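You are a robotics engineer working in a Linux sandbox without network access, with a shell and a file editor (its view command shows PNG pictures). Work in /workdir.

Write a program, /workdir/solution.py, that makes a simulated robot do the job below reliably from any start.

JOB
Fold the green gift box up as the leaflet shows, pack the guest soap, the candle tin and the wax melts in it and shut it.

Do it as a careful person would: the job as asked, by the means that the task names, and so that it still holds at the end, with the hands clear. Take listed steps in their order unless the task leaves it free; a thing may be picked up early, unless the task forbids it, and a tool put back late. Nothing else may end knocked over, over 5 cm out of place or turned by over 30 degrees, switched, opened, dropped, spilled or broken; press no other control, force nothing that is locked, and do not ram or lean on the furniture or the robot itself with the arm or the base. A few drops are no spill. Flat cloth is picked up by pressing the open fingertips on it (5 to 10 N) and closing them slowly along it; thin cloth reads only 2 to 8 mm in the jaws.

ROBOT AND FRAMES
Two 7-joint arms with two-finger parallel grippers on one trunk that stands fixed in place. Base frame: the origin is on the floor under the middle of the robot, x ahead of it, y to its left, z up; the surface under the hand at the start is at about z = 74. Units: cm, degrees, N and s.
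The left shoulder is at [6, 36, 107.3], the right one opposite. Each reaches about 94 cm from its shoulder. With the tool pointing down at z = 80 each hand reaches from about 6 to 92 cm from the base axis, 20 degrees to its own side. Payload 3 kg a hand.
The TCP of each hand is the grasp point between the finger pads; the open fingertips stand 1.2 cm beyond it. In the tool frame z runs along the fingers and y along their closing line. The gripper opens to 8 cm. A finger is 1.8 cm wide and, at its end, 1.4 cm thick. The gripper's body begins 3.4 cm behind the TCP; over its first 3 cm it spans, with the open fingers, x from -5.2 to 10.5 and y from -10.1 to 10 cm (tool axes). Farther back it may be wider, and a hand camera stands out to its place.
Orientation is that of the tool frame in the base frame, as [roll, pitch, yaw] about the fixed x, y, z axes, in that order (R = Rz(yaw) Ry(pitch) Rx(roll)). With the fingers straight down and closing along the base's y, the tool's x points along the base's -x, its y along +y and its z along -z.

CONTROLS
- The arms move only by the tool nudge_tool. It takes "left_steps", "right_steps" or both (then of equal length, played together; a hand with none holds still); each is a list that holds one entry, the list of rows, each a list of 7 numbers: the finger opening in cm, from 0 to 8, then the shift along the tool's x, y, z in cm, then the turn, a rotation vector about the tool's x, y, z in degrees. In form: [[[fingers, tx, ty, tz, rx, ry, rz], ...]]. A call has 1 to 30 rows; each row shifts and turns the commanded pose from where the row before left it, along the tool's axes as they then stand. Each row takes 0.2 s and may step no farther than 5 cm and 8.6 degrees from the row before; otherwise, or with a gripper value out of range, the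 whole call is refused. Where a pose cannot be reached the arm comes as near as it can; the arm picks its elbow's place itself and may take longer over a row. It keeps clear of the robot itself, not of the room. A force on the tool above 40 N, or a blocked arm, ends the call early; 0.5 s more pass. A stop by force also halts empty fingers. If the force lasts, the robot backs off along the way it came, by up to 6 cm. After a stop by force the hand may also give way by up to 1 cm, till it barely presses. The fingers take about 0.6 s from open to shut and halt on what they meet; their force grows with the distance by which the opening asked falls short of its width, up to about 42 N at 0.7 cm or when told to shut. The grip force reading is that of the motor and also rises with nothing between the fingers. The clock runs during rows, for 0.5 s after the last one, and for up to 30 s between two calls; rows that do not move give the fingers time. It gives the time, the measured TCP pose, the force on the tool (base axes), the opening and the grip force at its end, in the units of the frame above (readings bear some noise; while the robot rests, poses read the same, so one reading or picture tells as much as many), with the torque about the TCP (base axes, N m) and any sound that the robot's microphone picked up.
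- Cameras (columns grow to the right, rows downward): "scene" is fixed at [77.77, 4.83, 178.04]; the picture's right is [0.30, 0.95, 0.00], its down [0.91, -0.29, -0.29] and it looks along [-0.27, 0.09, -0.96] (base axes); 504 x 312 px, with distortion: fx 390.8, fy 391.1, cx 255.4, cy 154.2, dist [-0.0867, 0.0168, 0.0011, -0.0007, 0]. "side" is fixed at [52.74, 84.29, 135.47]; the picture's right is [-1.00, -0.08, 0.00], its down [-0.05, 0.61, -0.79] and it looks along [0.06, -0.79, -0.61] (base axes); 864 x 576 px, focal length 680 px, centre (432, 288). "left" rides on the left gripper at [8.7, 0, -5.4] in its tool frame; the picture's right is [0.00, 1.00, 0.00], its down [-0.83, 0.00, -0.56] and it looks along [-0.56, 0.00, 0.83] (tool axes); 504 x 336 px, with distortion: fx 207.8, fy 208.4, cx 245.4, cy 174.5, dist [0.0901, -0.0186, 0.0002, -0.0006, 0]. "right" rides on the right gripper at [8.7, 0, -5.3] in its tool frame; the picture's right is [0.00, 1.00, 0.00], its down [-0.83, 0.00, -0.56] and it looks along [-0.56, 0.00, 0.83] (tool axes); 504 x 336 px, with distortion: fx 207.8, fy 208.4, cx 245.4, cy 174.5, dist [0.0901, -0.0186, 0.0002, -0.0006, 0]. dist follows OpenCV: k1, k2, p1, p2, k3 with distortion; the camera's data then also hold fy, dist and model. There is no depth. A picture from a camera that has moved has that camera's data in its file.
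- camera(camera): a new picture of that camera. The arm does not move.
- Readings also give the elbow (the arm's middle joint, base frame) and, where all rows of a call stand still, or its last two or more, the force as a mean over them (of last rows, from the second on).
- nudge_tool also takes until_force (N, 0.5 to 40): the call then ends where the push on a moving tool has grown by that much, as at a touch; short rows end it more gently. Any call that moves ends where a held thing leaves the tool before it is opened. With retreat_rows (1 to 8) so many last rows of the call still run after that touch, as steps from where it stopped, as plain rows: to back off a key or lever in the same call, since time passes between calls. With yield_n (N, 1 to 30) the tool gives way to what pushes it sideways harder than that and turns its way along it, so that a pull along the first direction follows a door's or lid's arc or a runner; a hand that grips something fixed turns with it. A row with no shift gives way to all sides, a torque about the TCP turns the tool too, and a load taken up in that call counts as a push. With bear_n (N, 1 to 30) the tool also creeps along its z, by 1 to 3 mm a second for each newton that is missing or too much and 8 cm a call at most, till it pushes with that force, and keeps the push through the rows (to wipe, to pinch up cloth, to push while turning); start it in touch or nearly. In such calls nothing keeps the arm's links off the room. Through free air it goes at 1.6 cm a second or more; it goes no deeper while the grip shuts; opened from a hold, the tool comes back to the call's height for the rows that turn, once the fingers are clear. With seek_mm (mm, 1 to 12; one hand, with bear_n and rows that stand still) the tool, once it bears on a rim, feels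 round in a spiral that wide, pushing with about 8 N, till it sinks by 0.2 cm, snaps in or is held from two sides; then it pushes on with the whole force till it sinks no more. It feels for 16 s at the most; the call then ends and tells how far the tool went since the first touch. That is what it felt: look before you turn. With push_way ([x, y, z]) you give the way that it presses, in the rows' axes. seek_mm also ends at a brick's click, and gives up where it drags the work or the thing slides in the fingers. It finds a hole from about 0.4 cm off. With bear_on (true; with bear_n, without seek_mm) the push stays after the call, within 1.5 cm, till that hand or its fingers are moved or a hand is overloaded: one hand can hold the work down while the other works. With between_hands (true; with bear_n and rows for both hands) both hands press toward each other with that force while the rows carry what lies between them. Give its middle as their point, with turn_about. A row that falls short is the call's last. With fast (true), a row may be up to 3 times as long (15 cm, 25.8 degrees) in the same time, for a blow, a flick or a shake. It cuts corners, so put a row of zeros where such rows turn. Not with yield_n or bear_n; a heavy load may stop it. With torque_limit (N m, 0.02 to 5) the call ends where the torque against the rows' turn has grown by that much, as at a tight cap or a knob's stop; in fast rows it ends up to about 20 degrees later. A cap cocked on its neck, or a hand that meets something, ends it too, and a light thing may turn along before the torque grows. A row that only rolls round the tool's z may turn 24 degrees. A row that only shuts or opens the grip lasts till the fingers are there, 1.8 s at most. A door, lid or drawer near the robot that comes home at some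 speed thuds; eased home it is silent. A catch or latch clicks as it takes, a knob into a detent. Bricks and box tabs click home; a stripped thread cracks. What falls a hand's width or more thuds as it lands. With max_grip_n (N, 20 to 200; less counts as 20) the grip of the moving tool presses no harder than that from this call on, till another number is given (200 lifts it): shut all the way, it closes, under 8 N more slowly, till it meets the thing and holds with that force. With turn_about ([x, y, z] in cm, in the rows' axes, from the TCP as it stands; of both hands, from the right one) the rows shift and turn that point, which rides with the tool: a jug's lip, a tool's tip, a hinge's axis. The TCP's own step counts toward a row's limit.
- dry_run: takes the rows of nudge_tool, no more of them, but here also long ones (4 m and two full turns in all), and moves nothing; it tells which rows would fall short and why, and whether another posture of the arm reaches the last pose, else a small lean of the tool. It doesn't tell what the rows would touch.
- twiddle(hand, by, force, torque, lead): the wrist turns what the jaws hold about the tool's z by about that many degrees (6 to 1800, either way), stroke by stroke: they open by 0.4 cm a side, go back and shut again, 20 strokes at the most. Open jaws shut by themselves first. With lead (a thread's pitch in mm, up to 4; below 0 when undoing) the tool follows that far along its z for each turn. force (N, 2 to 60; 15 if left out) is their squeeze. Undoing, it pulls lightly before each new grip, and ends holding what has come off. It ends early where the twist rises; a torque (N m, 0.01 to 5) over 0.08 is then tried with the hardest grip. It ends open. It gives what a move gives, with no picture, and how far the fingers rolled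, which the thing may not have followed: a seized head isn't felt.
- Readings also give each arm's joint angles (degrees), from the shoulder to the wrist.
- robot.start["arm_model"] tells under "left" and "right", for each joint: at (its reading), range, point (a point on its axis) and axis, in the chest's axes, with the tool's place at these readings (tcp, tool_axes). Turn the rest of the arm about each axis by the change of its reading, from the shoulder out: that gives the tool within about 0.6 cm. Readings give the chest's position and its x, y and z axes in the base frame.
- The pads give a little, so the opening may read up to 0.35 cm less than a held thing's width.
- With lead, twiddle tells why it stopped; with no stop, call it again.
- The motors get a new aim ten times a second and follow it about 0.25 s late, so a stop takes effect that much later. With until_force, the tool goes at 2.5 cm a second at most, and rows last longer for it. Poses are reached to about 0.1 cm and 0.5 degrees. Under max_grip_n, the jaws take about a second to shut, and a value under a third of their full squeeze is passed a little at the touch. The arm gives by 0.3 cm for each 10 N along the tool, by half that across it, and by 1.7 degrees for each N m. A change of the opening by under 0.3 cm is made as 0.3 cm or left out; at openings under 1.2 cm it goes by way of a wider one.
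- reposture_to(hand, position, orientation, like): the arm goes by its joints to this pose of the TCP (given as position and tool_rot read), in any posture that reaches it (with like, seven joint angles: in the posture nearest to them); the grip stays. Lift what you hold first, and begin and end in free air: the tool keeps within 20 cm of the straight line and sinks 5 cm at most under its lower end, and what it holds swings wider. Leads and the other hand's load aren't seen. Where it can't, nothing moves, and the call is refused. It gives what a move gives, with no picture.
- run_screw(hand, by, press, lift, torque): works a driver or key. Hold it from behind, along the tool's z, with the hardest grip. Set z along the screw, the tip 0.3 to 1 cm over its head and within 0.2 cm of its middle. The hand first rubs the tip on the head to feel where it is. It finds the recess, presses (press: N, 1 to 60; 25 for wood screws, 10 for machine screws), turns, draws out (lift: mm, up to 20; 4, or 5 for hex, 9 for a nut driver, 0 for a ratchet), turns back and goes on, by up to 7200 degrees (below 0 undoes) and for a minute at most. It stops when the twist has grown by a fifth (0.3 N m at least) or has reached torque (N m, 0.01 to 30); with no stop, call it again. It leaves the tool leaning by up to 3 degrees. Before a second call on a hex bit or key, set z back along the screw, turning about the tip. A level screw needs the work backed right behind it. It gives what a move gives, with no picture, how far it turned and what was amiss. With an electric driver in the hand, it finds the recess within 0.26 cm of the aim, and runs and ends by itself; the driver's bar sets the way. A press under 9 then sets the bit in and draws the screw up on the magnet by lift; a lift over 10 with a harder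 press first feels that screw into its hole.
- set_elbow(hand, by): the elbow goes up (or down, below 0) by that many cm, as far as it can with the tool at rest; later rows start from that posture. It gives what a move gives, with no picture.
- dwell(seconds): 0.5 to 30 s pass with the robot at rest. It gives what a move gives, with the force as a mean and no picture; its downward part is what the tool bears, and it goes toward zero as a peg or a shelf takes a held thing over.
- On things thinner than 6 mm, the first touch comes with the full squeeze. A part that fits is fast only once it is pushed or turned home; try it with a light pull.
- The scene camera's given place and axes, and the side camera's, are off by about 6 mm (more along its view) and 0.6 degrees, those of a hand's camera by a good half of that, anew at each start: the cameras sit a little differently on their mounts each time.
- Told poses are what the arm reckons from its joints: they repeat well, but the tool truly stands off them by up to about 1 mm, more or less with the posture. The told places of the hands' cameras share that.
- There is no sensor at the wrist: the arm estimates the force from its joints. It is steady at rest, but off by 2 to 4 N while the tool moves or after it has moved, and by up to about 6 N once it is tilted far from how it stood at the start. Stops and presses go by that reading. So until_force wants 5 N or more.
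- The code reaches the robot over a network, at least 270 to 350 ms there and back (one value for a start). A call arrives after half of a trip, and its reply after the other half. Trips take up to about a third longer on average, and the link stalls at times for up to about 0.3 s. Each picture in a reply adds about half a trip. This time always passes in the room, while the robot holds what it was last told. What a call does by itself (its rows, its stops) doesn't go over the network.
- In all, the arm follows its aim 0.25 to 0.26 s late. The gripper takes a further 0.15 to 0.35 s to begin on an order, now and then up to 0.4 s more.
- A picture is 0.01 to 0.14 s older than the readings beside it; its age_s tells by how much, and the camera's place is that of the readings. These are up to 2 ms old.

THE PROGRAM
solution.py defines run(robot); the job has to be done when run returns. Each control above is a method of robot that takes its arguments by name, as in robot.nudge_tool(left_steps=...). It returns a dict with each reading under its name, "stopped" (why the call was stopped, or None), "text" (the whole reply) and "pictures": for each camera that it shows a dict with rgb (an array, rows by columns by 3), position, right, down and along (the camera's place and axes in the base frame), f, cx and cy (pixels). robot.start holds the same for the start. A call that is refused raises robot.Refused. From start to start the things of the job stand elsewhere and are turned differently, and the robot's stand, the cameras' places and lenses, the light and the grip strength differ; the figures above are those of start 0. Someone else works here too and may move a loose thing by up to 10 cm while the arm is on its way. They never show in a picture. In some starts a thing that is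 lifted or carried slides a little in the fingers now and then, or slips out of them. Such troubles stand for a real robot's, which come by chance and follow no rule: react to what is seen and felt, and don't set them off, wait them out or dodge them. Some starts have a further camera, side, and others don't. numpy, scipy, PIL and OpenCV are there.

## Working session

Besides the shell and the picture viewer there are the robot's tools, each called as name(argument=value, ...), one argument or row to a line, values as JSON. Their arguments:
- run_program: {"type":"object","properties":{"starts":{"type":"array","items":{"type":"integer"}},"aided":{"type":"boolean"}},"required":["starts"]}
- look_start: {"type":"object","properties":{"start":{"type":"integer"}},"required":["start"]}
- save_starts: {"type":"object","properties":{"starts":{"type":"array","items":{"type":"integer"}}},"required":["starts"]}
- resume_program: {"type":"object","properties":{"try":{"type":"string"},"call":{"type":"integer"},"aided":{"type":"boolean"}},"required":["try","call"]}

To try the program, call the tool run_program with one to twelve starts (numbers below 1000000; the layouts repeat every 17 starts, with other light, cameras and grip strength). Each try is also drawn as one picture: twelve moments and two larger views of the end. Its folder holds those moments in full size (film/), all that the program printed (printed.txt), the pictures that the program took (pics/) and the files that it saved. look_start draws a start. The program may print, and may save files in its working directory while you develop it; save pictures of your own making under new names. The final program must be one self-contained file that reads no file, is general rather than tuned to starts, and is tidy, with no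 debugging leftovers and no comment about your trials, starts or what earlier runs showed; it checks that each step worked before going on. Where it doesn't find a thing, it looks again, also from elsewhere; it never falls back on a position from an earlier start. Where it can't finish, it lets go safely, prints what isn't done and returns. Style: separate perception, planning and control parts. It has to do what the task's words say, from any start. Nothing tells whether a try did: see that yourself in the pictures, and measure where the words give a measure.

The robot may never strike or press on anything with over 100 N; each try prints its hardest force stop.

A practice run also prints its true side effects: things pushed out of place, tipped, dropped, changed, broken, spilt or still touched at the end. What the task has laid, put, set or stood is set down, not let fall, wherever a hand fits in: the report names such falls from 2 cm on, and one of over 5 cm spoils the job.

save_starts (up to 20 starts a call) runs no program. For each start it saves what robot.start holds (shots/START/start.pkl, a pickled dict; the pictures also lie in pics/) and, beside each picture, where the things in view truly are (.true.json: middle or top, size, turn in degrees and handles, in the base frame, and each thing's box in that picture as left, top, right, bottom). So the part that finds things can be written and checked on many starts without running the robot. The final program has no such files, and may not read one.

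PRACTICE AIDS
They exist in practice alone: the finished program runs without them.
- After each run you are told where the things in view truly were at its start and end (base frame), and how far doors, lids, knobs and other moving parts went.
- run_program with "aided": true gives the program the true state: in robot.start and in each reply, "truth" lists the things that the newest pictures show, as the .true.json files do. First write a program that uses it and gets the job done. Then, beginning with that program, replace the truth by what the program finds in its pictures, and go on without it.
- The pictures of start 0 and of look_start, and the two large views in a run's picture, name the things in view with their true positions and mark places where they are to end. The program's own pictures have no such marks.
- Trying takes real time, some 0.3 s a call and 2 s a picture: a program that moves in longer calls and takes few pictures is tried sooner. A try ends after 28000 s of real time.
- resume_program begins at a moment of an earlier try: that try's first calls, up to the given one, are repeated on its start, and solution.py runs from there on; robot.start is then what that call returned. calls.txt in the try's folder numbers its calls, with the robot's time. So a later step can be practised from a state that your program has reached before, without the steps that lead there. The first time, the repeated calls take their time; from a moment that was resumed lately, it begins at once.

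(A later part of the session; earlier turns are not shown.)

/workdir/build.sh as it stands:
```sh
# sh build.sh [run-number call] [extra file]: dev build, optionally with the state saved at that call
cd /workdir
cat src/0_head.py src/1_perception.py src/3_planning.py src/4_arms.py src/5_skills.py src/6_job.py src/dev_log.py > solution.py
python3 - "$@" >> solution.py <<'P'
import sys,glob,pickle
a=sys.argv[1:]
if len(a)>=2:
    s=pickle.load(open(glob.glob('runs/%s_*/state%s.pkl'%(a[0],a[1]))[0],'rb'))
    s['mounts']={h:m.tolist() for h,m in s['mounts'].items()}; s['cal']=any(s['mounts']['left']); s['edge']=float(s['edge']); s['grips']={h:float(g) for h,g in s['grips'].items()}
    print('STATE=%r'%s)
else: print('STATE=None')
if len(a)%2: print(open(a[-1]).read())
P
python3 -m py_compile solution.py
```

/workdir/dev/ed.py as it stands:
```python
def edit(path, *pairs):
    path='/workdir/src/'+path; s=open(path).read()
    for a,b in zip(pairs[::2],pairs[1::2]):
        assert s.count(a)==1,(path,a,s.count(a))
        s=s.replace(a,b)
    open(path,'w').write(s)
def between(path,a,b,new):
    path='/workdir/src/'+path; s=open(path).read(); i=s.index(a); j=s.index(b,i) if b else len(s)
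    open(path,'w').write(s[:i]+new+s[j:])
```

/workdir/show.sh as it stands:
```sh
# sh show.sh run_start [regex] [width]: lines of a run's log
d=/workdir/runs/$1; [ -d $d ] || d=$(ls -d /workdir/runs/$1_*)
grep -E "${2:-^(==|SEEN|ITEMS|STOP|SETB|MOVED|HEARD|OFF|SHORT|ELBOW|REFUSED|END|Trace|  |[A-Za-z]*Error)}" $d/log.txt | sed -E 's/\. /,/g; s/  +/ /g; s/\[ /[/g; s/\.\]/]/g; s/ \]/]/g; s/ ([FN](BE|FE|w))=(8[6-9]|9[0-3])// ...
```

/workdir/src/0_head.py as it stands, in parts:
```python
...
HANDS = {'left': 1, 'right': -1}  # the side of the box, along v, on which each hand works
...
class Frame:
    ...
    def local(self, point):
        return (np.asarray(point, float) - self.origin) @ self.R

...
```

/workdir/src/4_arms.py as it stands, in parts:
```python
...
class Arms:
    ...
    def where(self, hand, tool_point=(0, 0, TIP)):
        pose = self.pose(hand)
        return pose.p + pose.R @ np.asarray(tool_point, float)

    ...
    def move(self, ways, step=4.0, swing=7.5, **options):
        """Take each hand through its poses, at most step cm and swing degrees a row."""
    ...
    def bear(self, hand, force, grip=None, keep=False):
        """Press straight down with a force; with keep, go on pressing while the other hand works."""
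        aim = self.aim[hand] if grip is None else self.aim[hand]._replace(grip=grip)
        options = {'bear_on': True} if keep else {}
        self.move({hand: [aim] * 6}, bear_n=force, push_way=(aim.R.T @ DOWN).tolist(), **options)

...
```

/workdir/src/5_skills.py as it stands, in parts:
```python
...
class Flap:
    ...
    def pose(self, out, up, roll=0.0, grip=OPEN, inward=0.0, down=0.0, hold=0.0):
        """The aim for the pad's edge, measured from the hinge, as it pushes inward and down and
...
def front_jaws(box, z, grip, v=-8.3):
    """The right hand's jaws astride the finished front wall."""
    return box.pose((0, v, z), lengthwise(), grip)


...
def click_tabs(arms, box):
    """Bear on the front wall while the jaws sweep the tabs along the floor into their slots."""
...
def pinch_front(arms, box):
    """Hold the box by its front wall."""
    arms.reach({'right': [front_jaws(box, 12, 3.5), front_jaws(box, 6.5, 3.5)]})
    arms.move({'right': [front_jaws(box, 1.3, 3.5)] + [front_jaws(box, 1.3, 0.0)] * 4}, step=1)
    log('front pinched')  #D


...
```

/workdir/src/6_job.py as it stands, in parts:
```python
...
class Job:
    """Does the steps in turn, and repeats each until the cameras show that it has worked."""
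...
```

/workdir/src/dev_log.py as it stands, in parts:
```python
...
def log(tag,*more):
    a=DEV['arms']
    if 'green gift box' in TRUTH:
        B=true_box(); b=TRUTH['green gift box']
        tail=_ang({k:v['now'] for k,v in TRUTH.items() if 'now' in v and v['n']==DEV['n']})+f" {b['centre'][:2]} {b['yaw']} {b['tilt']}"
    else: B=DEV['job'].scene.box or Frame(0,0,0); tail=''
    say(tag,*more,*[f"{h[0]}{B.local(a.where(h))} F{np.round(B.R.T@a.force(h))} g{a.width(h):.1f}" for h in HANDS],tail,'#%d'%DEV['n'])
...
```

run_program(
  starts=[13,8],
  aided=true,
)

```text
start 13: the program ran to its end; ended at 372 s after 178 calls; force stops 0; side effects: none; picture: runs/084_start13/film.png
truly, at the start (base frame, cm): green gift box middle [46.4, 10.0, 74.1], turned -7.0 degrees; guest soap middle [43.7, -23.3, 75.1], turned 124.0 degrees; green gift box inside top [46.5, 10.1, 74.3], turned -7.0 degrees; candle tin middle [57.9, -13.5, 75.1], turned 131.0 degrees; wax melts middle [70.6, -15.6, 75.0], turned 172.0 degrees; green gift box back wall middle [47.8, 21.1, 74.1], turned to -0.0 degrees (shut 90.0, open 0.0); green gift box right back ear middle [58.4, 19.7, 74.1], turned to 0.0 degrees (shut 90.0, open 0.0); green gift box right side middle [57.0, 8.7, 74.1], turned to -0.0 degrees (shut 90.0, open 0.0); green gift box left back ear middle [37.3, 22.3, 74.1], turned to 0.0 degrees (shut 90.0, open 0.0); green gift box left side middle [35.9, 11.3, 74.1], turned to -0.0 degrees (shut 90.0, open 0.0); green gift box lid middle [49.1, 31.6, 74.1], turned to 0.0 degrees (shut 90.0, open 0.0); green gift box right lid wing middle [58.7, 30.8, 74.1], turned to 0.0 degrees (shut 90.0, open 0.0); green gift box front wall middle [45.1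, -1.1, 74.1], turned to -0.0 degrees (shut 90.0, open 0.0); green gift box right front ear middle [55.6, -2.5, 74.1], turned to -0.0 degrees (shut 90.0, open 0.0); green gift box inner wall middle [44.4, -6.7, 74.1], turned to 0.0 degrees (shut 90.0, open 0.0); green gift box wall top middle [44.7, -3.9, 74.1], turned to -0.0 degrees (shut 90.0, open 0.0)
truly, at the end (base frame, cm): green gift box middle [42.9, 6.0, 74.2], turned 2.0 degrees; guest soap middle [43.7, -23.3, 75.1], turned 124.0 degrees; green gift box inside top [42.9, 6.2, 74.3], turned 2.0 degrees; candle tin middle [61.4, -22.4, 75.1], turned 131.0 degrees; wax melts middle [70.6, -15.6, 75.0], turned 172.0 degrees; green gift box right front ear middle [52.3, -4.9, 76.5], turned to -6.1 degrees (shut 90.0, open 0.0); green gift box right lid wing middle [49.8, 28.4, 76.1], turned to 90.8 degrees (shut 90.0, open 0.0); green gift box right back ear middle [51.5, 17.4, 76.5], turned to -6.3 degrees (shut 90.0, open 0.0); green gift box lid middle [42.2, 27.8, 74.1], turned to 0.0 degrees (shut 90.0, open 0.0); green gift box front wall middle [43.3, -5.2, 74.2], turned to 0.0 degrees (shut 90.0, open 0.0); green gift box wall top middle [43.4, -8.0, 74.2], turned to -0.1 degrees (shut 90.0, open 0.0); green gift box right side middle [51.6, 6.3, 76.6], turned to 79.0 degrees (shut 90.0, open 0.0); green gift box inner wall middle [43.5, -10.8, 74.2], turned to 0.1 degrees (shut 90.0, open 0.0); green gift box left lid wing middle [34.5, 27.9, 76.1], turned to 90.3 degrees (shut 90.0, open 0.0); green gift box left front ear middle [34.5, -5.6, 76.6], turned to -1.0 degrees (shut 90.0, open 0.0); green gift box lid flap middle [41.8, 38.0, 74.2], turned to 0.0 degrees (shut 90.0, open 0.0)
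truly, parts that move: green gift box back wall turns from 90 (shut) to 0 (open) degrees: -0 at the start, -0 to -0 on the way, -0 at the end; green gift box right back ear turns from 90 (shut) to 0 (open) degrees: 0 at the start, -17.7 to 0 on the way, -6.3 at the end; green gift box right side turns from 90 (shut) to 0 (open) degrees: -0 at the start, -0 to 145.4 on the way, 79 at the end; green gift box left back ear turns from 90 (shut) to 0 (open) degrees: 0 at the start, -7.2 to 0 on the way, -0.9 at the end; green gift box left side turns from 90 (shut) to 0 (open) degrees: -0 at the start, -0 to 140.3 on the way, 75.6 at the end; green gift box lid turns from 90 (shut) to 0 (open) degrees: 0 at the start, 0 to 0 on the way, 0 at the end; green gift box right lid wing turns from 90 (shut) to 0 (open) degrees: 0 at the start, 0 to 164.7 on the way, 90.8 at the end; green gift box front wall turns from 90 (shut) to 0 (open) degrees: -0 at the start, -0 to 0.1 on the way, 0 at the end
Setback: left hand out of reach, approached as far as the arm can: row 5 (row 5: joint 4 at its end (1 is at the shoulder); short by 3.7 cm and 2.0 degrees)
Setback: left hand out of reach, approached as far as the arm can: row 1 (row 1: joint 4 at its end (1 is at the shoulder); short by 2.5 cm and 0.0 degrees)
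Setback: left hand out of reach, approached as far as the arm can: row 4 (row 4: joint 4 at its end (1 is at the shoulder); short by 0.6 cm and 0.0 degrees)
Setback: left hand out of reach, approached as far as the arm can: row 1 (row 1: joint 4 at its end (1 is at the shoulder); short by 2.0 cm and 0.0 degrees)
Setback: left hand out of reach, approached as far as the arm can: row 4 (row 4: joint 4 at its end (1 is at the shoulder); short by 0.6 cm and 0.0 degrees)
Setback: left hand out of reach, approached as far as the arm can: row 1 (row 1: joint 4 at its end (1 is at the shoulder); short by 2.0 cm and 0.0 degrees)
Stopped: could not turn the back ears in. Not done: fold the box, pack the guest soap, pack the candle tin, pack the wax melts, shut the box.

start 8: the program ran to its end; ended at 756 s after 351 calls; force stops 2, the hardest at 42 N; side effects: none; picture: runs/084_start8/film.png
truly, at the start (base frame, cm): green gift box middle [61.9, 11.9, 74.1], turned -6.0 degrees; guest soap middle [81.9, -11.3, 75.1], turned 96.0 degrees; green gift box inside top [61.9, 12.1, 74.3], turned -6.0 degrees; candle tin middle [52.3, -14.1, 75.1], turned -71.0 degrees; wax melts middle [67.1, -20.7, 75.0], turned -128.0 degrees; green gift box back wall middle [63.1, 23.1, 74.1], turned to -0.0 degrees (shut 90.0, open 0.0); green gift box lid middle [64.2, 33.6, 74.1], turned to 0.0 degrees (shut 90.0, open 0.0); green gift box right back ear middle [73.7, 21.9, 74.1], turned to 0.0 degrees (shut 90.0, open 0.0); green gift box right lid wing middle [73.8, 33.0, 74.1], turned to 0.0 degrees (shut 90.0, open 0.0); green gift box left back ear middle [52.5, 24.1, 74.1], turned to 0.0 degrees (shut 90.0, open 0.0); green gift box left lid wing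 middle [54.7, 35.0, 74.1], turned to 0.0 degrees (shut 90.0, open 0.0); green gift box lid flap middle [65.3, 43.8, 74.1], turned to 0.0 degrees (shut 90.0, open 0.0); green gift box right side middle [72.5, 10.8, 74.1], turned to 0.0 degrees (shut 90.0, open 0.0); green gift box left side middle [51.3, 13.1, 74.1], turned to 0.0 degrees (shut 90.0, open 0.0); green gift box inner wall middle [60.1, -4.8, 74.1], turned to 0.0 degrees (shut 90.0, open 0.0); green gift box wall top middle [60.4, -2.0, 74.1], turned to -0.0 degrees (shut 90.0, open 0.0)
truly, at the end (base frame, cm): green gift box middle [66.0, 0.8, 74.2], turned 8.0 degrees; guest soap middle [72.6, -33.0, 75.1], turned 97.0 degrees; green gift box inside top [66.0, 1.0, 74.3], turned 8.0 degrees; candle tin middle [52.6, -23.0, 75.1], turned -71.0 degrees; wax melts middle [66.6, -23.9, 75.0], turned -128.0 degrees; green gift box inner wall middle [67.3, -8.5, 79.6], turned to 59.7 degrees (shut 90.0, open 0.0); green gift box wall top middle [67.6, -10.8, 78.4], turned to 47.2 degrees (shut 90.0, open 0.0); green gift box right front ear middle [72.9, -6.8, 77.2], turned to 87.6 degrees (shut 90.0, open 0.0); green gift box right lid wing middle [70.6, 23.8, 76.1], turned to 89.9 degrees (shut 90.0, open 0.0); green gift box front wall middle [67.4, -9.3, 76.1], turned to 51.7 degrees (shut 90.0, open 0.0); green gift box lid middle [63.0, 22.4, 74.2], turned to -0.0 degrees (shut 90.0, open 0.0); green gift box left front ear middle [61.3, -8.3, 77.3], turned to 88.6 degrees (shut 90.0, open 0.0); green gift box right side middle [74.6, 2.0, 76.6], turned to 78.9 degrees (shut 90.0, open 0.0); green gift box right back ear middle [70.7, 9.9, 77.1], turned to 90.0 degrees (shut 90.0, open 0.0); green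 gift box lid flap middle [61.6, 32.4, 74.8], turned to 19.2 degrees (shut 90.0, open 0.0); green gift box left lid wing middle [55.3, 21.7, 76.1], turned to 89.3 degrees (shut 90.0, open 0.0)
truly, parts that move: green gift box back wall turns from 90 (shut) to 0 (open) degrees: -0 at the start, -1.4 to 0.3 on the way, 0 at the end; green gift box lid turns from 90 (shut) to 0 (open) degrees: 0 at the start, -0.9 to 0.2 on the way, -0 at the end; green gift box right back ear turns from 90 (shut) to 0 (open) degrees: 0 at the start, -14.4 to 167.4 on the way, 90 at the end; green gift box right lid wing turns from 90 (shut) to 0 (open) degrees: 0 at the start, 0 to 163.2 on the way, 89.9 at the end; green gift box left back ear turns from 90 (shut) to 0 (open) degrees: 0 at the start, -6.3 to 170.4 on the way, 93.1 at the end; green gift box left lid wing turns from 90 (shut) to 0 (open) degrees: 0 at the start, 0 to 162.3 on the way, 89.3 at the end; green gift box lid flap turns from 90 (shut) to 0 (open) degrees: 0 at the start, 0 to 45.9 on the way, 19.2 at the end; green gift box right side turns from 90 (shut) to 0 (open) degrees: 0 at the start, 0 to 143.9 on the way, 78.9 at the end
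Setback: stopped in row 3 (right hand): the force on the tool passed its limit at 40 N (the readings are from after the stop); the commanded pose is now the measured one
Setback: stopped in row 3 (right hand): the force on the tool passed its limit at 42 N (the readings are from after the stop); the commanded pose is now the measured one
Stopped: could not lock the front wall. Not done: fold the box, pack the guest soap, pack the candle tin, pack the wax melts, shut the box.
```

```bash
cd /workdir; sh show.sh 084_start13 '^(==|SEEN|STOP|SETB|MOVED|HEARD|SHORT|ELBOW|REFUSED|END|Trace|  |[A-Za-z]*Error)' | head -26; awk '$1>=146 && $1<=160' runs/084_start13/q.txt | sed 's/, /,/g'| cut -c1-90
```

```text
== measure how the cameras sit 0 #0 t=0
SEEN 0.92 [46.24 9.91] -6.8 err [-0.16 -0.09] 0.2 #5
SEEN 0.98 [46.4 10.04] -7.1 err [0, 0.04] -0.1 #12
== bring the blank within reach 0 #12 t=20
== find the items and clear them out of the way 0 #12 t=20
SEEN 0.98 [46.41 10.04] -7.1 err [0.01 0.04] -0.1 #40
SEEN 0.97 [41.77 6.36] -4.9 err [-0.03 0.06] 0.1 #51
== break the creases of the wings 0 #51 t=89
ELBOW [9.11, -41.29, 139.42] #70
SEEN 0.99 [42.39 6.22] -3.6 Fw=17 Nw=12 err [-0.11 0.12] 0.4 Nw=-5 #74
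== stand the wings up 0 #74 t=131
ELBOW [9.6, -40.79, 139.39] #91
SEEN 0.95 [43.11 6.23] -1.8 err [-0.09 0.03] 0.2 #95
== break the creases of the sides 0 #95 t=183
SEEN 0.93 [42.92 5.94] -0.3 FS=12 NS=21 err [0.02 0.04] -0.3 #116
== stand the sides up 0 #116 t=227
SEEN 0.89 [42.9 6.02] 1.9 FS=79 NS=76 err [0, 0.12] -0.1 FBE=6 FFE=6 #135
== turn the back ears in 0 #135 t=281
SHORT left hand out of reach, approached as far as the arm can: row 5 (row 5: joint 4 at its end (1 is at the shoulder); short by 3.7 cm and 2.0 degrees) #140
SETBACK left hand out of reach, approached as far as the arm can: row 5 (row 5: joint 4 at its end (1 is at l[-12.67 14.25 10.41] F[0,-1,-0] g6.5 r[0.01 -11.04 0.32] F[-1
SHORT left hand out of reach, approached as far as the arm can: row 1 (row 1: joint 4 at its end (1 is at the shoulder); short by 0.9 cm and 0.0 degrees) #142
SHORT left hand out of reach, approached as far as the arm can: row 1 (row 1: joint 4 at its end (1 is at the shoulder); short by 2.5 cm and 0.0 degrees) #143
SETBACK left hand out of reach, approached as far as the arm can: row 1 (row 1: joint 4 at its end (1 is at l[-12.46 14.31 11.33] F[-1,-2,-0] g6.5 r[-0.08 -11.05 8.42] F[
SHORT left hand out of reach, approached as far as the arm can: row 1 (row 1: joint 4 at its end (1 is at the shoulder); short by 0.7 cm and 0.0 degrees) #145
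SEEN 0.93 [42.86 6.12] 2.0 FBE=-4 FS=79 NS=76 err [-0.04 0.12] 0.0 FFE=6 #150
== turn the back ears in 1 #150 t=311
146 nudge_tool [-54,-99,65,174,80,115,-132] e[-7,6,106] p[30,28,95] [52,-1,-13,140,-1,42,3
147 nudge_tool [-90,-77,82,127,62,105,-37] e[14,5,116] p[49,28,95] [46,16,-15,115,15,69,21
148 reposture_to [7,1,2,134,4,65,8] e[15,35,139] p[49,28,95] [46,16,-15,115,15,69,21] e[19
151 nudge_tool [26,-12,-10,161,15,29,-85] e[8,37,140] p[42,24,91] [46,16,-15,115,15,69,21]
152 nudge_tool [26,-12,-10,161,15,29,-85] e[8,37,140] p[42,24,91] [50,25,-9,138,12,18,29] 
153 nudge_tool [26,-12,-10,161,15,29,-85] e[8,37,140] p[42,24,91] [49,28,-7,137,13,15,28] 
154 nudge_tool [26,-12,-10,161,15,29,-85] e[8,37,140] p[42,24,91] [49,28,-7,137,13,15,28] 
155 nudge_tool [-21,-30,64,174,86,40,-123] e[-3,25,137] p[30,21,86] [49,28,-7,137,13,15,28
156 nudge_tool [-20,-30,64,174,86,40,-123] e[-3,25,137] p[30,20,86] [52,21,-10,139,10,21,3
157 nudge_tool [-29,-46,74,174,90,56,-123] e[-8,19,131] p[30,21,86] [51,21,-10,139,10,21,3
158 nudge_tool [-30,-54,75,174,90,65,-121] e[-11,17,128] p[30,21,87] [53,15,-12,140,8,25,3
159 nudge_tool [-30,-54,75,174,90,65,-121] e[-11,17,128] p[30,21,87] [54,8,-14,140,4,32,35
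160 nudge_tool [-54,-98,65,174,80,115,-132] e[-6,6,106] p[30,28,95] [54,-1,-15,140,0,42,37
```

```bash
cd /workdir; sh show.sh 084_start8 '.' 220 | grep -v ITEMS | awk '/== crease the front wall/{p=1} p' | head -64;  sh show.sh 083_start8 '.' 220 | awk '/== lock the front wall/{p=1} p' | head -16
```

```text
== crease the front wall 0 #238 t=500
front up l[0.08 9.1 0.29] F[-7, 4,20] g8.0 r[-0.12 -6.05 8.63] F[-2,-3,-4] g6.0 FS=76 FW=83 IW=24 NS=74 WT=7 [62.5, 6.8] 3.0 0 #244
OFF left [-0.04 0.09 -0.86] [47, 15,-40,124, 13, 45, 1] #246
OFF left [-0.02 0.11 -0.8] [33, 37,-35, 89, 22, 82, -5] #247
SEEN 0.94 [62.55 6.94] 2.7 FS=77 F=16 FW=39 IW=9 NBE=95 NS=74 err [0.05 0.14] -0.3 IW=-9 WT=6 #249
== lock the front wall 0 #249 t=530
OFF left [0.01 0.1 -0.83] [36, 17,-22,120, 9, 44,-78] #250
OFF left [-0.03 0.06 -0.82] [29, 31,-10,118, 33, 30,-95] #251
ears pressed l[0.25 8.66 5.24] F[-2, 1,15] g6.9 r[5.91 -12.14 20,] F[0,0,-4] g8.0 FS=78 IW=18 NBE=94 NS=77 [62.5, 6.8] 3.0 0 #254
ears pressed l[0.26 8.65 4.96] F[-3, 1,15] g6.0 r[5.91 -12.14 20,] F[0,0,-4] g8.0 FS=83 IW=18 NBE=94 NS=82 [62.5, 6.8] 3.0 0 #255
ears pressed l[0.23 8.65 4.63] F[-3, 1,15] g5.2 r[5.9 -12.14 20,] F[0,0,-4] g8.0 FS=88 IW=18 NBE=94 NS=86 [62.5, 6.8] 3.0 0 #256
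over l[0.1 8.51 4.63] F[-4,-1,14] g5.2 r[0.25 -8.87 5.85] F[-1,-3, 1] g5.2 FFE=97 FS=88 FW=91 IW=39 NBE=95 NFE=96 NS=86 WT=37 [62.5, 6.9] 2.0 0 #258
(-6.5, 5.7, 12, 4.6) l[0.09 8.52 4.6] F[-3,0,15] g5.2 r[0.26 -8.57 5.57] F[-1,0, 4] g4.6 FS=88 IW=40 NBE=95 NS=86 WT=44 [62.5, 6.9] 2.0 0 #259
(-6.6, 5, 12, 3.6) l[0.09 8.54 4.59] F[-3, 0,15] g5.2 r[0.26 -8.28 4.81] F[-1, 2, 2] g3.6 FS=88 FW=85 IW=41 NBE=95 NS=86 WT=65 [62.5, 6.9] 2.0 0 #260
(-6.6, 4.3, 6, 2.5) l[0.14 8.53 4.57] F[-2,0,14] g5.2 r[0.21 -7.73 4.59] F[-1,-2, 6] g2.7 FS=88 FW=88 IW=46 NBE=95 NS=86 WT=69 [62.5, 6.9] 2.0 0 #261
(-6.3, 3.9, 0, 2.7) l[0.16 8.53 4.54] F[-2,0,15] g5.2 r[0.27 -7.59 4.3] F[-4,-3, 8] g2.6 FS=88 FW=91 IW=54 NBE=95 NFE=94 NS=87 WT=69 [62.5, 6.9] 2.0 0 #262
(-5.4, 3, 0, 3.5) l[0.18 8.55 4.53] F[-3, 0,15] g5.2 r[0.23 -7.12 3.27] F[0,-4, 6] g3.5 FS=88 FW=91 IW=58 NBE=95 NFE=94 NS=87 WT=71 [62.5, 6.9] 2.0 0 #263
(-5.6, 1.8, 0, 3.3) l[0.17 8.35 4.52] F[-2,0,15] g5.2 r[0.16 -7.36 1.88] F[0,-2, 0] g3.3 FBE=95 FW=88 IW=77 NBE=98 NS=88 WT=71 [62.5, 7.1] 2.0 0 #264
(-6.4, 1.4, 0, 2.4) l[0.2 8.35 4.51] F[-2,0,15] g5.2 r[0.2 -7.76 1.5] F[-2,0, 2] g2.4 FBE=95 FW=88 IW=87 NBE=98 NS=88 WT=72 [62.5, 7.1] 2.0 0 #265
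(-7.2, 1.4, 0, 1.6) l[0.21 8.33 4.5] F[-2,-1,15] g5.2 r[0.15 -8.14 1.33] F[0, 1,-2] g1.5 FBE=96 IW=99 NBE=99 NS=88 WT=73 [62.5, 7.1] 2.0 0 #266
OFF left [-0.07 0.06 -0.94] [29, 24,-11,119, 28, 35,-91] #267
centred l[0.11 8.23 11.81] F[-2, 0, 0] g5.4 r[0.07 -8.42 1.45] F[0,-1,-1] g0.9 FS=88 IW=109 NS=88 WT=72 [62.5, 7.3] 3.0 0 #268
tabs 16 2.0 l[0, 8.52 11.84] F[-2,0, 0] g5.4 r[0.07 -8.05 0.82] F[-8,-5,15] g1.9 FS=88 IW=94 NS=88 WT=75 [62.6, 7.0] 3.0 0 #270
tabs 16 0.5 l[0, 8.42 11.84] F[-2,0, 0] g5.4 r[0.17 -8.2 0.82] F[-6,-4,15] g1.6 FS=88 IW=98 NS=88 WT=74 [62.6, 7.1] 3.0 0 #271
tabs 16 1.3 l[-0.1 8.42 11.83] F[-2,0, 0] g5.4 r[0.08 -8.21 0.83] F[-5,-6,17] g1.5 FS=88 IW=100 NS=88 WT=72 [62.7, 7.1] 3.0 0 #272
STOP stopped in row 3 (right hand): the force on the tool passed its limit at 40 N (the readings are from after the stop); #273
SETBACK stopped in row 3 (right hand): the force on the tool passed its limit at 40 N (the readings are from l[0.21 8.11 11.81] F[-2,0, 0] g5.4 r[0.11 -8.48 0.85] F[-2,-2, 1] g0.9 FS=88 IW=108 NS=88 WT=72 [62.4, 7.4] 3.0
OFF left [-0.05 0.05 -0.81] [29, 18,-13,120, 24, 40,-88] #276
OFF left [-0.07 0.07 -0.8] [21, 12,-17,125, 22, 45,-98] #277
OFF left [-0.05 0.08 -0.91] [28, 36,-29, 88, 18, 81, -2] #278
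SEEN 0.92 [62.45 7.37] 3.1 FS=88 F=21 FW=97 IW=36 NBE=94 err [0.05 0.07] 0.1 FW=7 IW=-71 WT=-36 #281
== lock the front wall 1 #281 t=597
OFF left [0.02 0.11 -0.8] [30, 16,-16,121, 7, 44,-77] #282
ears pressed l[0.05 8.65 4.86] F[-5, 0,14] g6.9 r[5.96 -12.38 20,] F[1, 0,-4] g8.0 FS=88 IW=107 WT=72 [62.5, 7.3] 3.0 0 #286
ears pressed l[0, 8.63 4.65] F[-5,-1,15] g6.3 r[5.95 -12.39 20,] F[1,0,-4] g8.0 FS=92 IW=107 NS=92 WT=72 [62.5, 7.3] 3.0 0 #287
ears pressed l[0.3 8.68 4.51] F[-6, 1,16] g5.3 r[6.15 -12.4 20,] F[1,0,-3] g8.0 FS=92 IW=107 NS=92 WT=72 [62.3, 7.3] 3.0 0 #288
over l[0.32 8.67 4.52] F[-4, 1,14] g5.3 r[0.2 -8.77 5.73] F[-1,-1,-3] g5.3 FS=92 IW=107 NBE=94 NS=92 WT=72 [62.3, 7.3] 3.0 0 #290
(-6.5, 5.7, 12, 4.6) l[0.32 8.67 4.51] F[-4, 1,14] g5.3 r[0.19 -8.75 5.14] F[-1,0,-3] g4.6 FS=92 IW=107 NBE=94 NS=92 WT=72 [62.3, 7.3] 3.0 0 #291
(-6.6, 5, 12, 3.6) l[0.32 8.67 4.51] F[-4, 1,14] g5.3 r[0.15 -8.31 4.58] F[-3,-1,-3] g3.6 FS=92 IW=107 NBE=94 NS=92 WT=72 [62.3, 7.3] 3.0 0 #292
(-6.6, 4.3, 6, 2.5) l[0.32 8.67 4.51] F[-4, 1,14] g5.3 r[0.17 -7.78 4.11] F[-1,-2,-3] g2.5 FS=92 IW=107 NBE=94 NS=92 WT=72 [62.3, 7.3] 3.0 0 #293
(-6.3, 3.9, 0, 2.7) l[0.33 8.67 4.5] F[-5, 1,16] g5.3 r[0.23 -7.58 3.85] F[0,-1,-0] g2.8 FS=92 IW=107 NBE=94 NS=92 WT=72 [62.3, 7.3] 3.0 0 #294
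(-5.4, 3, 0, 3.5) l[0.33 8.67 4.5] F[-5, 1,16] g5.3 r[0.23 -7.15 3.02] F[0,-2, 0] g3.5 FS=92 IW=107 NBE=94 NS=92 WT=72 [62.3, 7.3] 3.0 0 #295
(-5.6, 1.8, 0, 3.3) l[0.34 8.68 4.5] F[-4, 1,16] g5.3 r[0.17 -7.26 1.79] F[-2,-4, 1] g3.3 FS=92 IW=107 NBE=94 NS=92 WT=71 [62.3, 7.3] 3.0 0 #296
(-6.4, 1.4, 0, 2.4) l[0.24 8.39 4.51] F[-2, 2,15] g5.3 r[0.07 -7.91 1.31] F[-2,-1,-2] g2.4 FS=92 IW=107 NBE=97 NS=92 WT=71 [62.4, 7.6] 3.0 0 #297
(-7.2, 1.4, 0, 1.6) l[0.25 8.28 4.5] F[-2, 2,15] g5.4 r[0.07 -8.41 1.37] F[0, 1,-2] g1.6 FBE=95 FS=92 IW=107 NBE=98 NS=92 WT=71 [62.4, 7.7] 3.0 0 #298
centred l[0.24 8.27 11.71] F[0,0, 1] g5.4 r[0.21 -8.39 1.45] F[0,0,-2] g0.9 FS=91 IW=109 NS=91 WT=71 [62.3, 7.7] 3.0 0 #300
tabs 16 2.0 l[0.12 8.66 11.74] F[0,0, 1] g5.4 r[0.3 -7.93 0.83] F[-6,-3,15] g2.1 FS=88 IW=93 NS=88 WT=74 [62.4, 7.3] 3.0 0 #302
tabs 16 0.5 l[0.26 8.56 11.74] F[0,0, 1] g5.4 r[0.2 -8.14 0.83] F[-5,-5,17] g1.7 BW=-1 FS=88 IW=97 L=-1 NS=88 WT=74 [62.4, 7.4] 4.0 1 #303
tabs 16 1.3 l[0.27 8.56 11.74] F[0,0, 1] g5.4 r[0.23 -8.14 0.84] F[-5,-5,16] g1.5 FS=88 IW=100 NS=88 WT=72 [62.4, 7.4] 4.0 0 #304
centred l[0.33 8.25 11.72] F[-1,0, 1] g5.4 r[0.22 -8.43 0.86] F[2,-1, 5] g0.9 FS=88 IW=108 NS=88 WT=72 [62.2, 7.7] 3.0 0 #305
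tabs 20 2.0 l[0.21 8.66 11.75] F[-1,0, 1] g5.4 r[0.3 -7.91 0.74] F[-6,-4,19] g2.1 FS=88 IW=86 NS=88 WT=80 [62.3, 7.3] 3.0 0 #307
tabs 20 0.5 l[0.21 8.66 11.75] F[-1,0, 1] g5.4 r[0.31 -7.95 0.74] F[-9,-5,20] g2.0 IW=87 NS=88 WT=80 [62.3, 7.3] 3.0 0 #308
tabs 20 1.3 l[0.22 8.66 11.74] F[-1,0, 1] g5.4 r[0.29 -7.99 0.76] F[-5,-5,20] g1.9 FS=88 IW=89 NS=88 WT=79 [62.3, 7.3] 3.0 0 #309
centred l[0.12 8.36 11.72] F[0,0,1] g5.4 r[0.16 -8.37 0.88] F[-2,-3, 8] g1.1 BW=-1 FS=88 IW=107 NS=88 WT=70 [62.4, 7.6] 3.0 0 #310
tabs 26 2.0 l[-0.03 8.7 11.75] F[0, 0, 0] g5.4 r[0.3 -7.93 0.73] F[-7,-3,26] g2.1 IW=84 WT=82 [62.5, 7.3] 3.0 0 #312
tabs 26 0.5 l[-0.02 8.7 11.75] F[-1,0, 0] g5.4 r[0.33 -7.96 0.74] F[-6,-4,26] g2.0 IW=85 WT=81 [62.5, 7.3] 3.0 0 #313
tabs 26 1.3 l[-0.02 8.7 11.75] F[-1,0, 0] g5.4 r[0.34 -7.96 0.74] F[-7,-4,25] g2.0 IW=86 WT=81 [62.5, 7.3] 3.0 0 #314
centred l[0.2 8.5 11.73] F[-1, 0, 0] g5.4 r[0.25 -8.24 0.85] F[0,-4,14] g1.4 FS=88 IW=102 NS=88 WT=72 [62.3, 7.5] 3.0 0 #315
tabs 12 2.0 l[0, 8.54 11.74] F[-1, 0, 0] g5.4 r[0.23 -8.1 0.83] F[-4,-3,11] g1.7 FS=88 IW=94 NS=88 WT=76 [62.5, 7.4] 3.0 0 #317
tabs 12 0.5 l[-0.01 8.54 11.75] F[-1, 0, 1] g5.4 r[0.24 -8.11 0.84] F[-4,-4,15] g1.7 FS=88 IW=96 NS=88 WT=75 [62.5, 7.4] 3.0 0 #318
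tabs 12 1.3 l[0, 8.54 11.75] F[-1, 0, 0] g5.4 r[0.25 -8.12 0.85] F[-4,-4,12] g1.6 FS=88 IW=97 NS=88 WT=74 [62.5, 7.4] 3.0 0 #319
centred l[0.4 8.23 11.73] F[-1, 0, 0] g5.4 r[0.17 -8.47 0.88] F[-1,-2, 5] g0.9 FS=88 IW=108 NS=88 WT=72 [62.1, 7.7] 3.0 0 #320
tabs 30 2.0 l[0.17 8.65 11.78] F[-1, 1, 0] g5.4 r[0.27 -7.87 0.74] F[-12, -6, 31] g2.1 IW=85 WT=82 [62.3, 7.3] 3.0 0 #322
tabs 30 0.5 l[0.07 8.66 11.78] F[-1, 0, 0] g5.4 r[0.22 -7.89 0.76] F[-12, -4, 30] g2.0 IW=86 WT=81 [62.4, 7.3] 3.0 0 #323
== lock the front wall 0 #236 t=522
OFF left [-0.12 0.12 -0.91] [38, 18,-23,121, 10, 44,-80] #237
ears pressed l[0.22 8.77 5.16] F[-3,-1,15] g6.9 r[5.95 -11.99 20.02] F[1,-1,-2] g8.0 FS=80 IW=18 NS=80 WT=3 [62.4, 6.7] 2.0 0 #241
ears pressed l[0.14 8.77 4.87] F[-3, 0,14] g6.1 r[5.95 -11.99 20.02] F[1,-1,-2] g8.0 FS=85 IW=18 NS=84 WT=3 [62.4, 6.7] 2.0 0 #242
ears pressed l[0.15 8.76 4.52] F[-4,0,14] g5.2 r[5.95 -11.99 20.02] F[1,-1,-2] g8.0 IW=18 [62.4, 6.7] 2.0 0 #243
over l[0.19 8.65 4.48] F[-4,-2,14] g5.2 r[0.11 -8.77 5.87] F[2,-5,-0] g5.2 FW=91 IW=38 WT=38 [62.4, 6.7] 2.0 0 #245
(-6.5, 5.7, 12, 4.6) l[0.18 8.68 4.49] F[-3,-2,14] g5.2 r[0.1 -8.53 5.46] F[1,0,3] g4.6 FW=88 IW=40 WT=48 [62.4, 6.7] 2.0 0 #246
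(-6.6, 5, 12, 3.6) l[0.18 8.69 4.48] F[-4,-1,14] g5.2 r[0.08 -8.15 4.81] F[-2,-1, 1] g3.6 FW=85 IW=40 WT=66 [62.4, 6.7] 2.0 0 #247
(-6.6, 4.3, 6, 2.5) l[0.2 8.73 4.48] F[-3,-1,14] g5.2 r[0.07 -7.71 4.43] F[-1,-1, 6] g2.6 IW=38 WT=79 [62.4, 6.7] 2.0 0 #248
(-6.3, 3.9, 0, 2.7) l[0.21 8.74 4.48] F[-3,-1,14] g5.2 r[0.07 -7.56 4.09] F[-3,-5, 4] g2.6 IW=35 WT=89 [62.4, 6.7] 2.0 0 #249
(-5.4, 3, 0, 3.5) l[0.22 8.74 4.47] F[-3,-1,14] g5.2 r[0.1 -7.1 3.13] F[0,-4, 3] g3.5 IW=35 WT=93 [62.4, 6.7] 2.0 0 #250
(-5.6, 1.8, 0, 3.3) l[0.14 8.44 4.43] F[-3, 0,15] g5.2 r[-0.14 -7.38 1.76] F[-3, 2, 0] g3.4 FBE=96 FS=91 IW=48 NBE=95 WT=97 [62.5, 7.0] 2.0 0 #251
(-6.4, 1.4, 0, 2.4) l[0.14 8.5 4.43] F[-3,-1,15] g5.2 r[-0.07 -7.65 1.46] F[-2, 1, 0] g2.5 FBE=96 FS=91 IW=60 NBE=95 WT=98 [62.5, 6.9] 2.0 0 #252
(-7.2, 1.4, 0, 1.6) l[0.27 8.46 4.44] F[-3,-1,15] g5.2 r[-0.14 -7.9 1.52] F[0,1,2] g2.1 FBE=96 FS=91 IW=73 NBE=95 WT=89 [62.5, 6.9] 3.0 0 #253
OFF left [-0.04 -0.01 -0.81] [47, 28,-30,118, 40, 40,-98] #254
centred l[0.13 8.15 11.7] F[-1, 0, 1] g5.4 r[-0.15 -8.48 1.55] F[-1,-1, 2] g0.9 FS=88 IW=106 NS=88 WT=74 [62.5, 7.3] 3.0 0 #255
```

```bash
cd /workdir; for r in 083_start8 082_start6; do grep -B9 -A3 HEARD runs/$r/log.txt | sed -E 's/\. /,/g; s/  +/ /g; s/ l\[[^]]*\] F\[[^]]*\] g[0-9.]+//; s/ ([FN](BE|FE|w))=[0-9]+//g' | cut -c1-140; echo; done; grep -l "click" runs/*/log.txt runs/*/printed.txt 2>/dev/null | tr '\n' ' '; cat last.sh brief.sh
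```

```text
(-6.6, 5, 12, 3.6) r[ 0.08 -8.15 4.81] F[-2,-1, 1.] g3.6 FS=90 FW=85 IW=40 NS=89 WT=66 [62.4, 6.7] 2.0 0 #247
(-6.6, 4.3, 6, 2.5) r[ 0.07 -7.71 4.43] F[-1,-1, 6.] g2.6 FS=90 FW=89 IW=38 NS=89 WT=79 [62.4, 6.7] 2.0 0 #248
(-6.3, 3.9, 0, 2.7) r[ 0.07 -7.56 4.09] F[-3,-5, 4.] g2.6 FS=90 FW=90 IW=35 NS=89 WT=89 [62.4, 6.7] 2.0 0 #249
(-5.4, 3, 0, 3.5) r[ 0.1 -7.1 3.13] F[-0,-4, 3.] g3.5 FS=90 FW=90 IW=35 NS=90 WT=93 [62.4, 6.7] 2.0 0 #250
(-5.6, 1.8, 0, 3.3) r[-0.14 -7.38 1.76] F[-3, 2, 0.] g3.4 FS=91 FW=90 IW=48 NS=90 WT=97 [62.5, 7.0] 2.0 0 #251
(-6.4, 1.4, 0, 2.4) r[-0.07 -7.65 1.46] F[-2, 1, 0.] g2.5 FS=91 FW=90 IW=60 NS=90 WT=98 [62.5, 6.9] 2.0 0 #252
(-7.2, 1.4, 0, 1.6) r[-0.14 -7.9 1.52] F[0,1,2.] g2.1 FS=91 FW=89 IW=73 NS=90 WT=89 [62.5, 6.9] 3.0 0 #253
OFF left [-0.04 -0.01 -0.81] [ 47, 28,-30,118, 40, 40,-98.] #254
centred r[-0.15 -8.48 1.55] F[-1,-1, 2.] g0.9 FS=88 FW=90 IW=106 NS=88 WT=74 [62.5, 7.3] 3.0 0 #255
HEARD click, click #257
tabs 16 2.0 r[-0.08 -8.19 0.68] F[-5,-2,15.] g2.0 FS=89 FW=90 IW=95 NS=89 WT=84 [62.5, 7.2] 3.0 0 #257
tabs 16 0.5 r[-0.01 -8.41 0.62] F[-3,-0,16.] g0.9 FS=89 FW=90 IW=91 NS=89 WT=89 [62.5, 7.4] 3.0 0 #258
tabs 16 1.3 r[ 0, -8.41 0.61] F[-3,-1,16.] g1.3 FS=89 FW=90 IW=90 NS=89 WT=90 [62.5, 7.4] 3.0 0 #259

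tabs 20 1.3 r[ 0.05 -8.01 0.86] F[-3,-3,19.] g1.7 FS=88 FW=89 IW=96 NS=88 WT=75 [51.8, 6.6] 4.0 0 #245
centred r[-0.05 -8.31 0.91] F[2,2,6.] g0.9 FS=88 FW=90 IW=108 NS=88 WT=72 [51.7, 6.9] 4.0 0 #246
tabs 26 2.0 r[-0.01 -7.73 0.8 ] F[-7,-5,26.] g2.0 FS=88 FW=89 IW=87 NS=88 WT=80 [51.8, 6.4] 4.0 0 #248
tabs 26 0.5 r[ 0.02 -7.84 0.8 ] F[-8,-5,27.] g1.9 FS=88 FW=89 IW=88 NS=88 WT=80 [51.8, 6.5] 4.0 0 #249
tabs 26 1.3 r[-0.06 -7.85 0.82] F[-5,-4,26.] g1.9 FS=88 FW=89 IW=89 NS=88 WT=79 [51.9, 6.5] 4.0 0 #250
STOP stopped in row 2 (right hand): the held thing left the tool; the commanded pose is now the measured one #251
centred r[-0, -8.26 1.44] F[-1,-1, 0.] g0.9 BW=-1 FS=88 FW=90 IW=108 NS=88 WT=72 [51.7, 6.9] 4.0 0 #252
tabs 16 2.0 r[ 0.04 -7.96 0.91] F[-4,-2,16.] g2.0 FS=88 FW=90 IW=109 NS=88 WT=70 [51.8, 6.7] 4.0 0 #254
tabs 16 0.5 r[ 0.01 -8.29 0.87] F[-1,-3,15.] g0.9 FS=88 FW=90 IW=107 NS=88 WT=73 [51.9, 7.0] 4.0 0 #255
HEARD click, click #256
tabs 16 1.3 r[-0.01 -8.2 0.8 ] F[-1,-0,15.] g1.3 FS=89 FW=90 IW=99 NS=89 WT=80 [51.9, 7.0] 4.0 0 #256
SEEN 0.79 [52.29 7.1 ] 4.4 LOCKED F=24 err [0.39 0.1 ] 0.4 F=4 IW=-10 WT=10 #262
ITEMS c[ 64.48 -36.01] 0 e0.2/0 w[ 46.85 -32.7 ] 116 e0.2/5 g*[ 56.42 -31.36] 154 e0.2/0 #262

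runs/043_start6/log.txt runs/058_start6/log.txt runs/068_start6/log.txt runs/076_start6/log.txt runs/082_start6/log.txt runs/083_start8/log.txt d=$(ls -d runs/* | tail -${1:-1} | head -1); echo $d; sed -E 's/ (LBE|LFE|RBE|RFE)=(8[5-9]|9[0-5])//g; s/\. /,/g; s/  +/ /g; s/\[ /[/g; s/\.\]/]/g' $d/log.txt | cut -c1-230
sh last.sh $1 | grep -v -E "^(${2:-table|ear sq|squeezed|ears pr|\(})" | sed -E 's/ (FW=(89|90)|LS=89|RS=89|WT=(79|80|81)|IW=(99|100))//g'
```

```bash
cd /workdir; sed -i "s#runs/%s_\*/state#runs/%s*/state#" build.sh; cd dev; cat > e11.py <<'E'
from ed import *
between('5_skills.py','def click_tabs(','def pinch_front(','''def click_tabs(arms, box):
    """Shut the jaws on the front wall, which brings its tabs over their slots; then bear on it with
    the palm while the jaws slacken and only guide it."""
    level = box.local(arms.where('right'))[1]
    arms.move({'right': [front_jaws(box, 1.5, 1.6, level)] + [front_jaws(box, 1.5, 0.0, level)] * 4}, step=0.4)
    log('centred')  #D
    for force in (16, 20, 26, 30):
        for push, grip in ((5, 1.25), (5, 0.0), (force, 0.0), (force, 1.25)):
            arms.bear('right', push, grip)
            log('tabs %d %.1f' % (push, grip))  #D
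        if arms.clicks >= 2:
            break
    arms.grip('right', 3)


''')
E
python3 e11.py; cat > x_click.py <<'E'
def _do(s):
    for h in HANDS: s.arms.aim[h] = s.arms.pose(h)
    click_tabs(s.arms, s.scene.box)
Job.do=_do
E
cd ..; sh build.sh 084_start8 249 dev/x_click.py; cat > tabs.sh <<'E'
d=$(ls -d runs/* | tail -1); sed -E 's/\. /,/g; s/  +/ /g; s/ l\[[^]]*\] F\[[^]]*\] g[0-9.]+//; s/ ([FN](BE|FE|w))=[0-9]+//g' $d/log.txt | cut -c1-140
E
```

```text
(no output)
```

resume_program(
  try="084_start8",
  call=267,
  aided=true,
)

```text
start 8: the program ran to its end; ended at 584 s after 6 calls; force stops 0; side effects: gift set roll is still touched; picture: runs/085_start8/film.png
truly, at the start (base frame, cm): green gift box middle [61.9, 11.9, 74.1], turned -6.0 degrees; guest soap middle [81.9, -11.3, 75.1], turned 96.0 degrees; green gift box inside top [61.9, 12.1, 74.3], turned -6.0 degrees; candle tin middle [52.3, -14.1, 75.1], turned -71.0 degrees; wax melts middle [67.1, -20.7, 75.0], turned -128.0 degrees; green gift box back wall middle [63.1, 23.1, 74.1], turned to -0.0 degrees (shut 90.0, open 0.0); green gift box lid middle [64.2, 33.6, 74.1], turned to 0.0 degrees (shut 90.0, open 0.0); green gift box right back ear middle [73.7, 21.9, 74.1], turned to 0.0 degrees (shut 90.0, open 0.0); green gift box right lid wing middle [73.8, 33.0, 74.1], turned to 0.0 degrees (shut 90.0, open 0.0); green gift box left back ear middle [52.5, 24.1, 74.1], turned to 0.0 degrees (shut 90.0, open 0.0); green gift box left lid wing middle [54.7, 35.0, 74.1], turned to 0.0 degrees (shut 90.0, open 0.0); green gift box lid flap middle [65.3, 43.8, 74.1], turned to 0.0 degrees (shut 90.0, open 0.0); green gift box right side middle [72.5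, 10.8, 74.1], turned to 0.0 degrees (shut 90.0, open 0.0); green gift box left side middle [51.3, 13.1, 74.1], turned to 0.0 degrees (shut 90.0, open 0.0); green gift box inner wall middle [60.1, -4.8, 74.1], turned to 0.0 degrees (shut 90.0, open 0.0); green gift box wall top middle [60.4, -2.0, 74.1], turned to -0.0 degrees (shut 90.0, open 0.0)
truly, at the end (base frame, cm): green gift box middle [62.4, 7.4, 74.2], turned 3.0 degrees; guest soap middle [72.6, -33.0, 75.1], turned 97.0 degrees; green gift box inside top [62.4, 7.5, 74.3], turned 3.0 degrees; candle tin middle [52.6, -23.0, 75.1], turned -71.0 degrees; wax melts middle [66.6, -23.9, 75.0], turned -128.0 degrees; green gift box inner wall middle [62.9, -0.6, 76.8], turned to 96.5 degrees (shut 90.0, open 0.0); green gift box front wall middle [62.9, -1.3, 76.7], turned to 89.5 degrees (shut 90.0, open 0.0); green gift box wall top middle [62.9, -1.0, 79.2], turned to 82.6 degrees (shut 90.0, open 0.0); green gift box right front ear middle [68.1, -0.7, 76.7], turned to 89.6 degrees (shut 90.0, open 0.0); green gift box left front ear middle [57.6, -1.3, 76.7], turned to 89.6 degrees (shut 90.0, open 0.0); green gift box right back ear middle [67.3, 16.0, 76.7], turned to 89.6 degrees (shut 90.0, open 0.0); green gift box right side middle [70.6, 7.8, 76.7], turned to 88.9 degrees (shut 90.0, open 0.0); green gift box left side middle [54.2, 6.9, 76.7], turned to 88.9 degrees (shut 90.0, open 0.0); green gift box left back ear middle [56.5, 15.2, 76.7], turned to 92.7 degrees (shut 90.0, open 0.0); green gift box back wall middle [61.8, 18.5, 74.1], turned to -0.0 degrees (shut 90.0, open 0.0); green gift box lid middle [61.1, 29.1, 74.1], turned to 0.0 degrees (shut 90.0, open 0.0)
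truly, parts that move: green gift box back wall turns from 90 (shut) to 0 (open) degrees: -0 at the start, -0.1 to -0 on the way, -0 at the end; green gift box lid turns from 90 (shut) to 0 (open) degrees: 0 at the start, 0 to 0.1 on the way, 0 at the end; green gift box right back ear turns from 90 (shut) to 0 (open) degrees: 0 at the start, -14.4 to 167.4 on the way, 89.6 at the end; green gift box right lid wing turns from 90 (shut) to 0 (open) degrees: 0 at the start, 0 to 163.2 on the way, 90.2 at the end; green gift box left back ear turns from 90 (shut) to 0 (open) degrees: 0 at the start, -6.3 to 170.4 on the way, 92.7 at the end; green gift box left lid wing turns from 90 (shut) to 0 (open) degrees: 0 at the start, 0 to 162.3 on the way, 89.6 at the end; green gift box lid flap turns from 90 (shut) to 0 (open) degrees: 0 at the start, 0 to 45.9 on the way, 19.3 at the end; green gift box right side turns from 90 (shut) to 0 (open) degrees: 0 at the start, 0 to 143.9 on the way, 88.9 at the end
The box is folded, packed and shut.
```

```bash
cd /workdir; sh tabs.sh
```

```text
centred r[ 0.07 -8.45 1.51] F[-1,-1,-2.] g0.9 FS=88 FW=90 IW=108 NS=88 WT=72 [62.4, 7.4] 3.0 0 #1
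tabs 5 1.2 r[ 0.16 -8.24 0.89] F[-2,-4, 2.] g1.3 FS=88 FW=90 IW=108 NS=88 WT=68 [62.4, 7.1] 3.0 0 #2
tabs 5 0.0 r[ 0.15 -8.48 0.86] F[-0,-2, 3.] g0.9 FS=88 FW=90 IW=107 NS=88 WT=73 [62.4, 7.4] 3.0 0 #3
tabs 16 0.0 r[ 0.15 -8.48 0.86] F[-6,-5,16.] g0.9 FS=88 FW=90 IW=107 NS=88 WT=73 [62.4, 7.4] 3.0 0 #4
HEARD click, click #5
tabs 16 1.2 r[ 0.18 -8.26 0.72] F[-9,-4,17.] g1.3 FS=89 FW=90 IW=97 NS=89 WT=83 [62.4, 7.3] 3.0 0 #5
END t=584 real=23 r[ 0.16 -8.36 0.74] F[-1,-1,-2.] g3.0 FS=89 FW=90 IW=96 NS=89 WT=83 [62.4, 7.4] 3.0 0 #6
```

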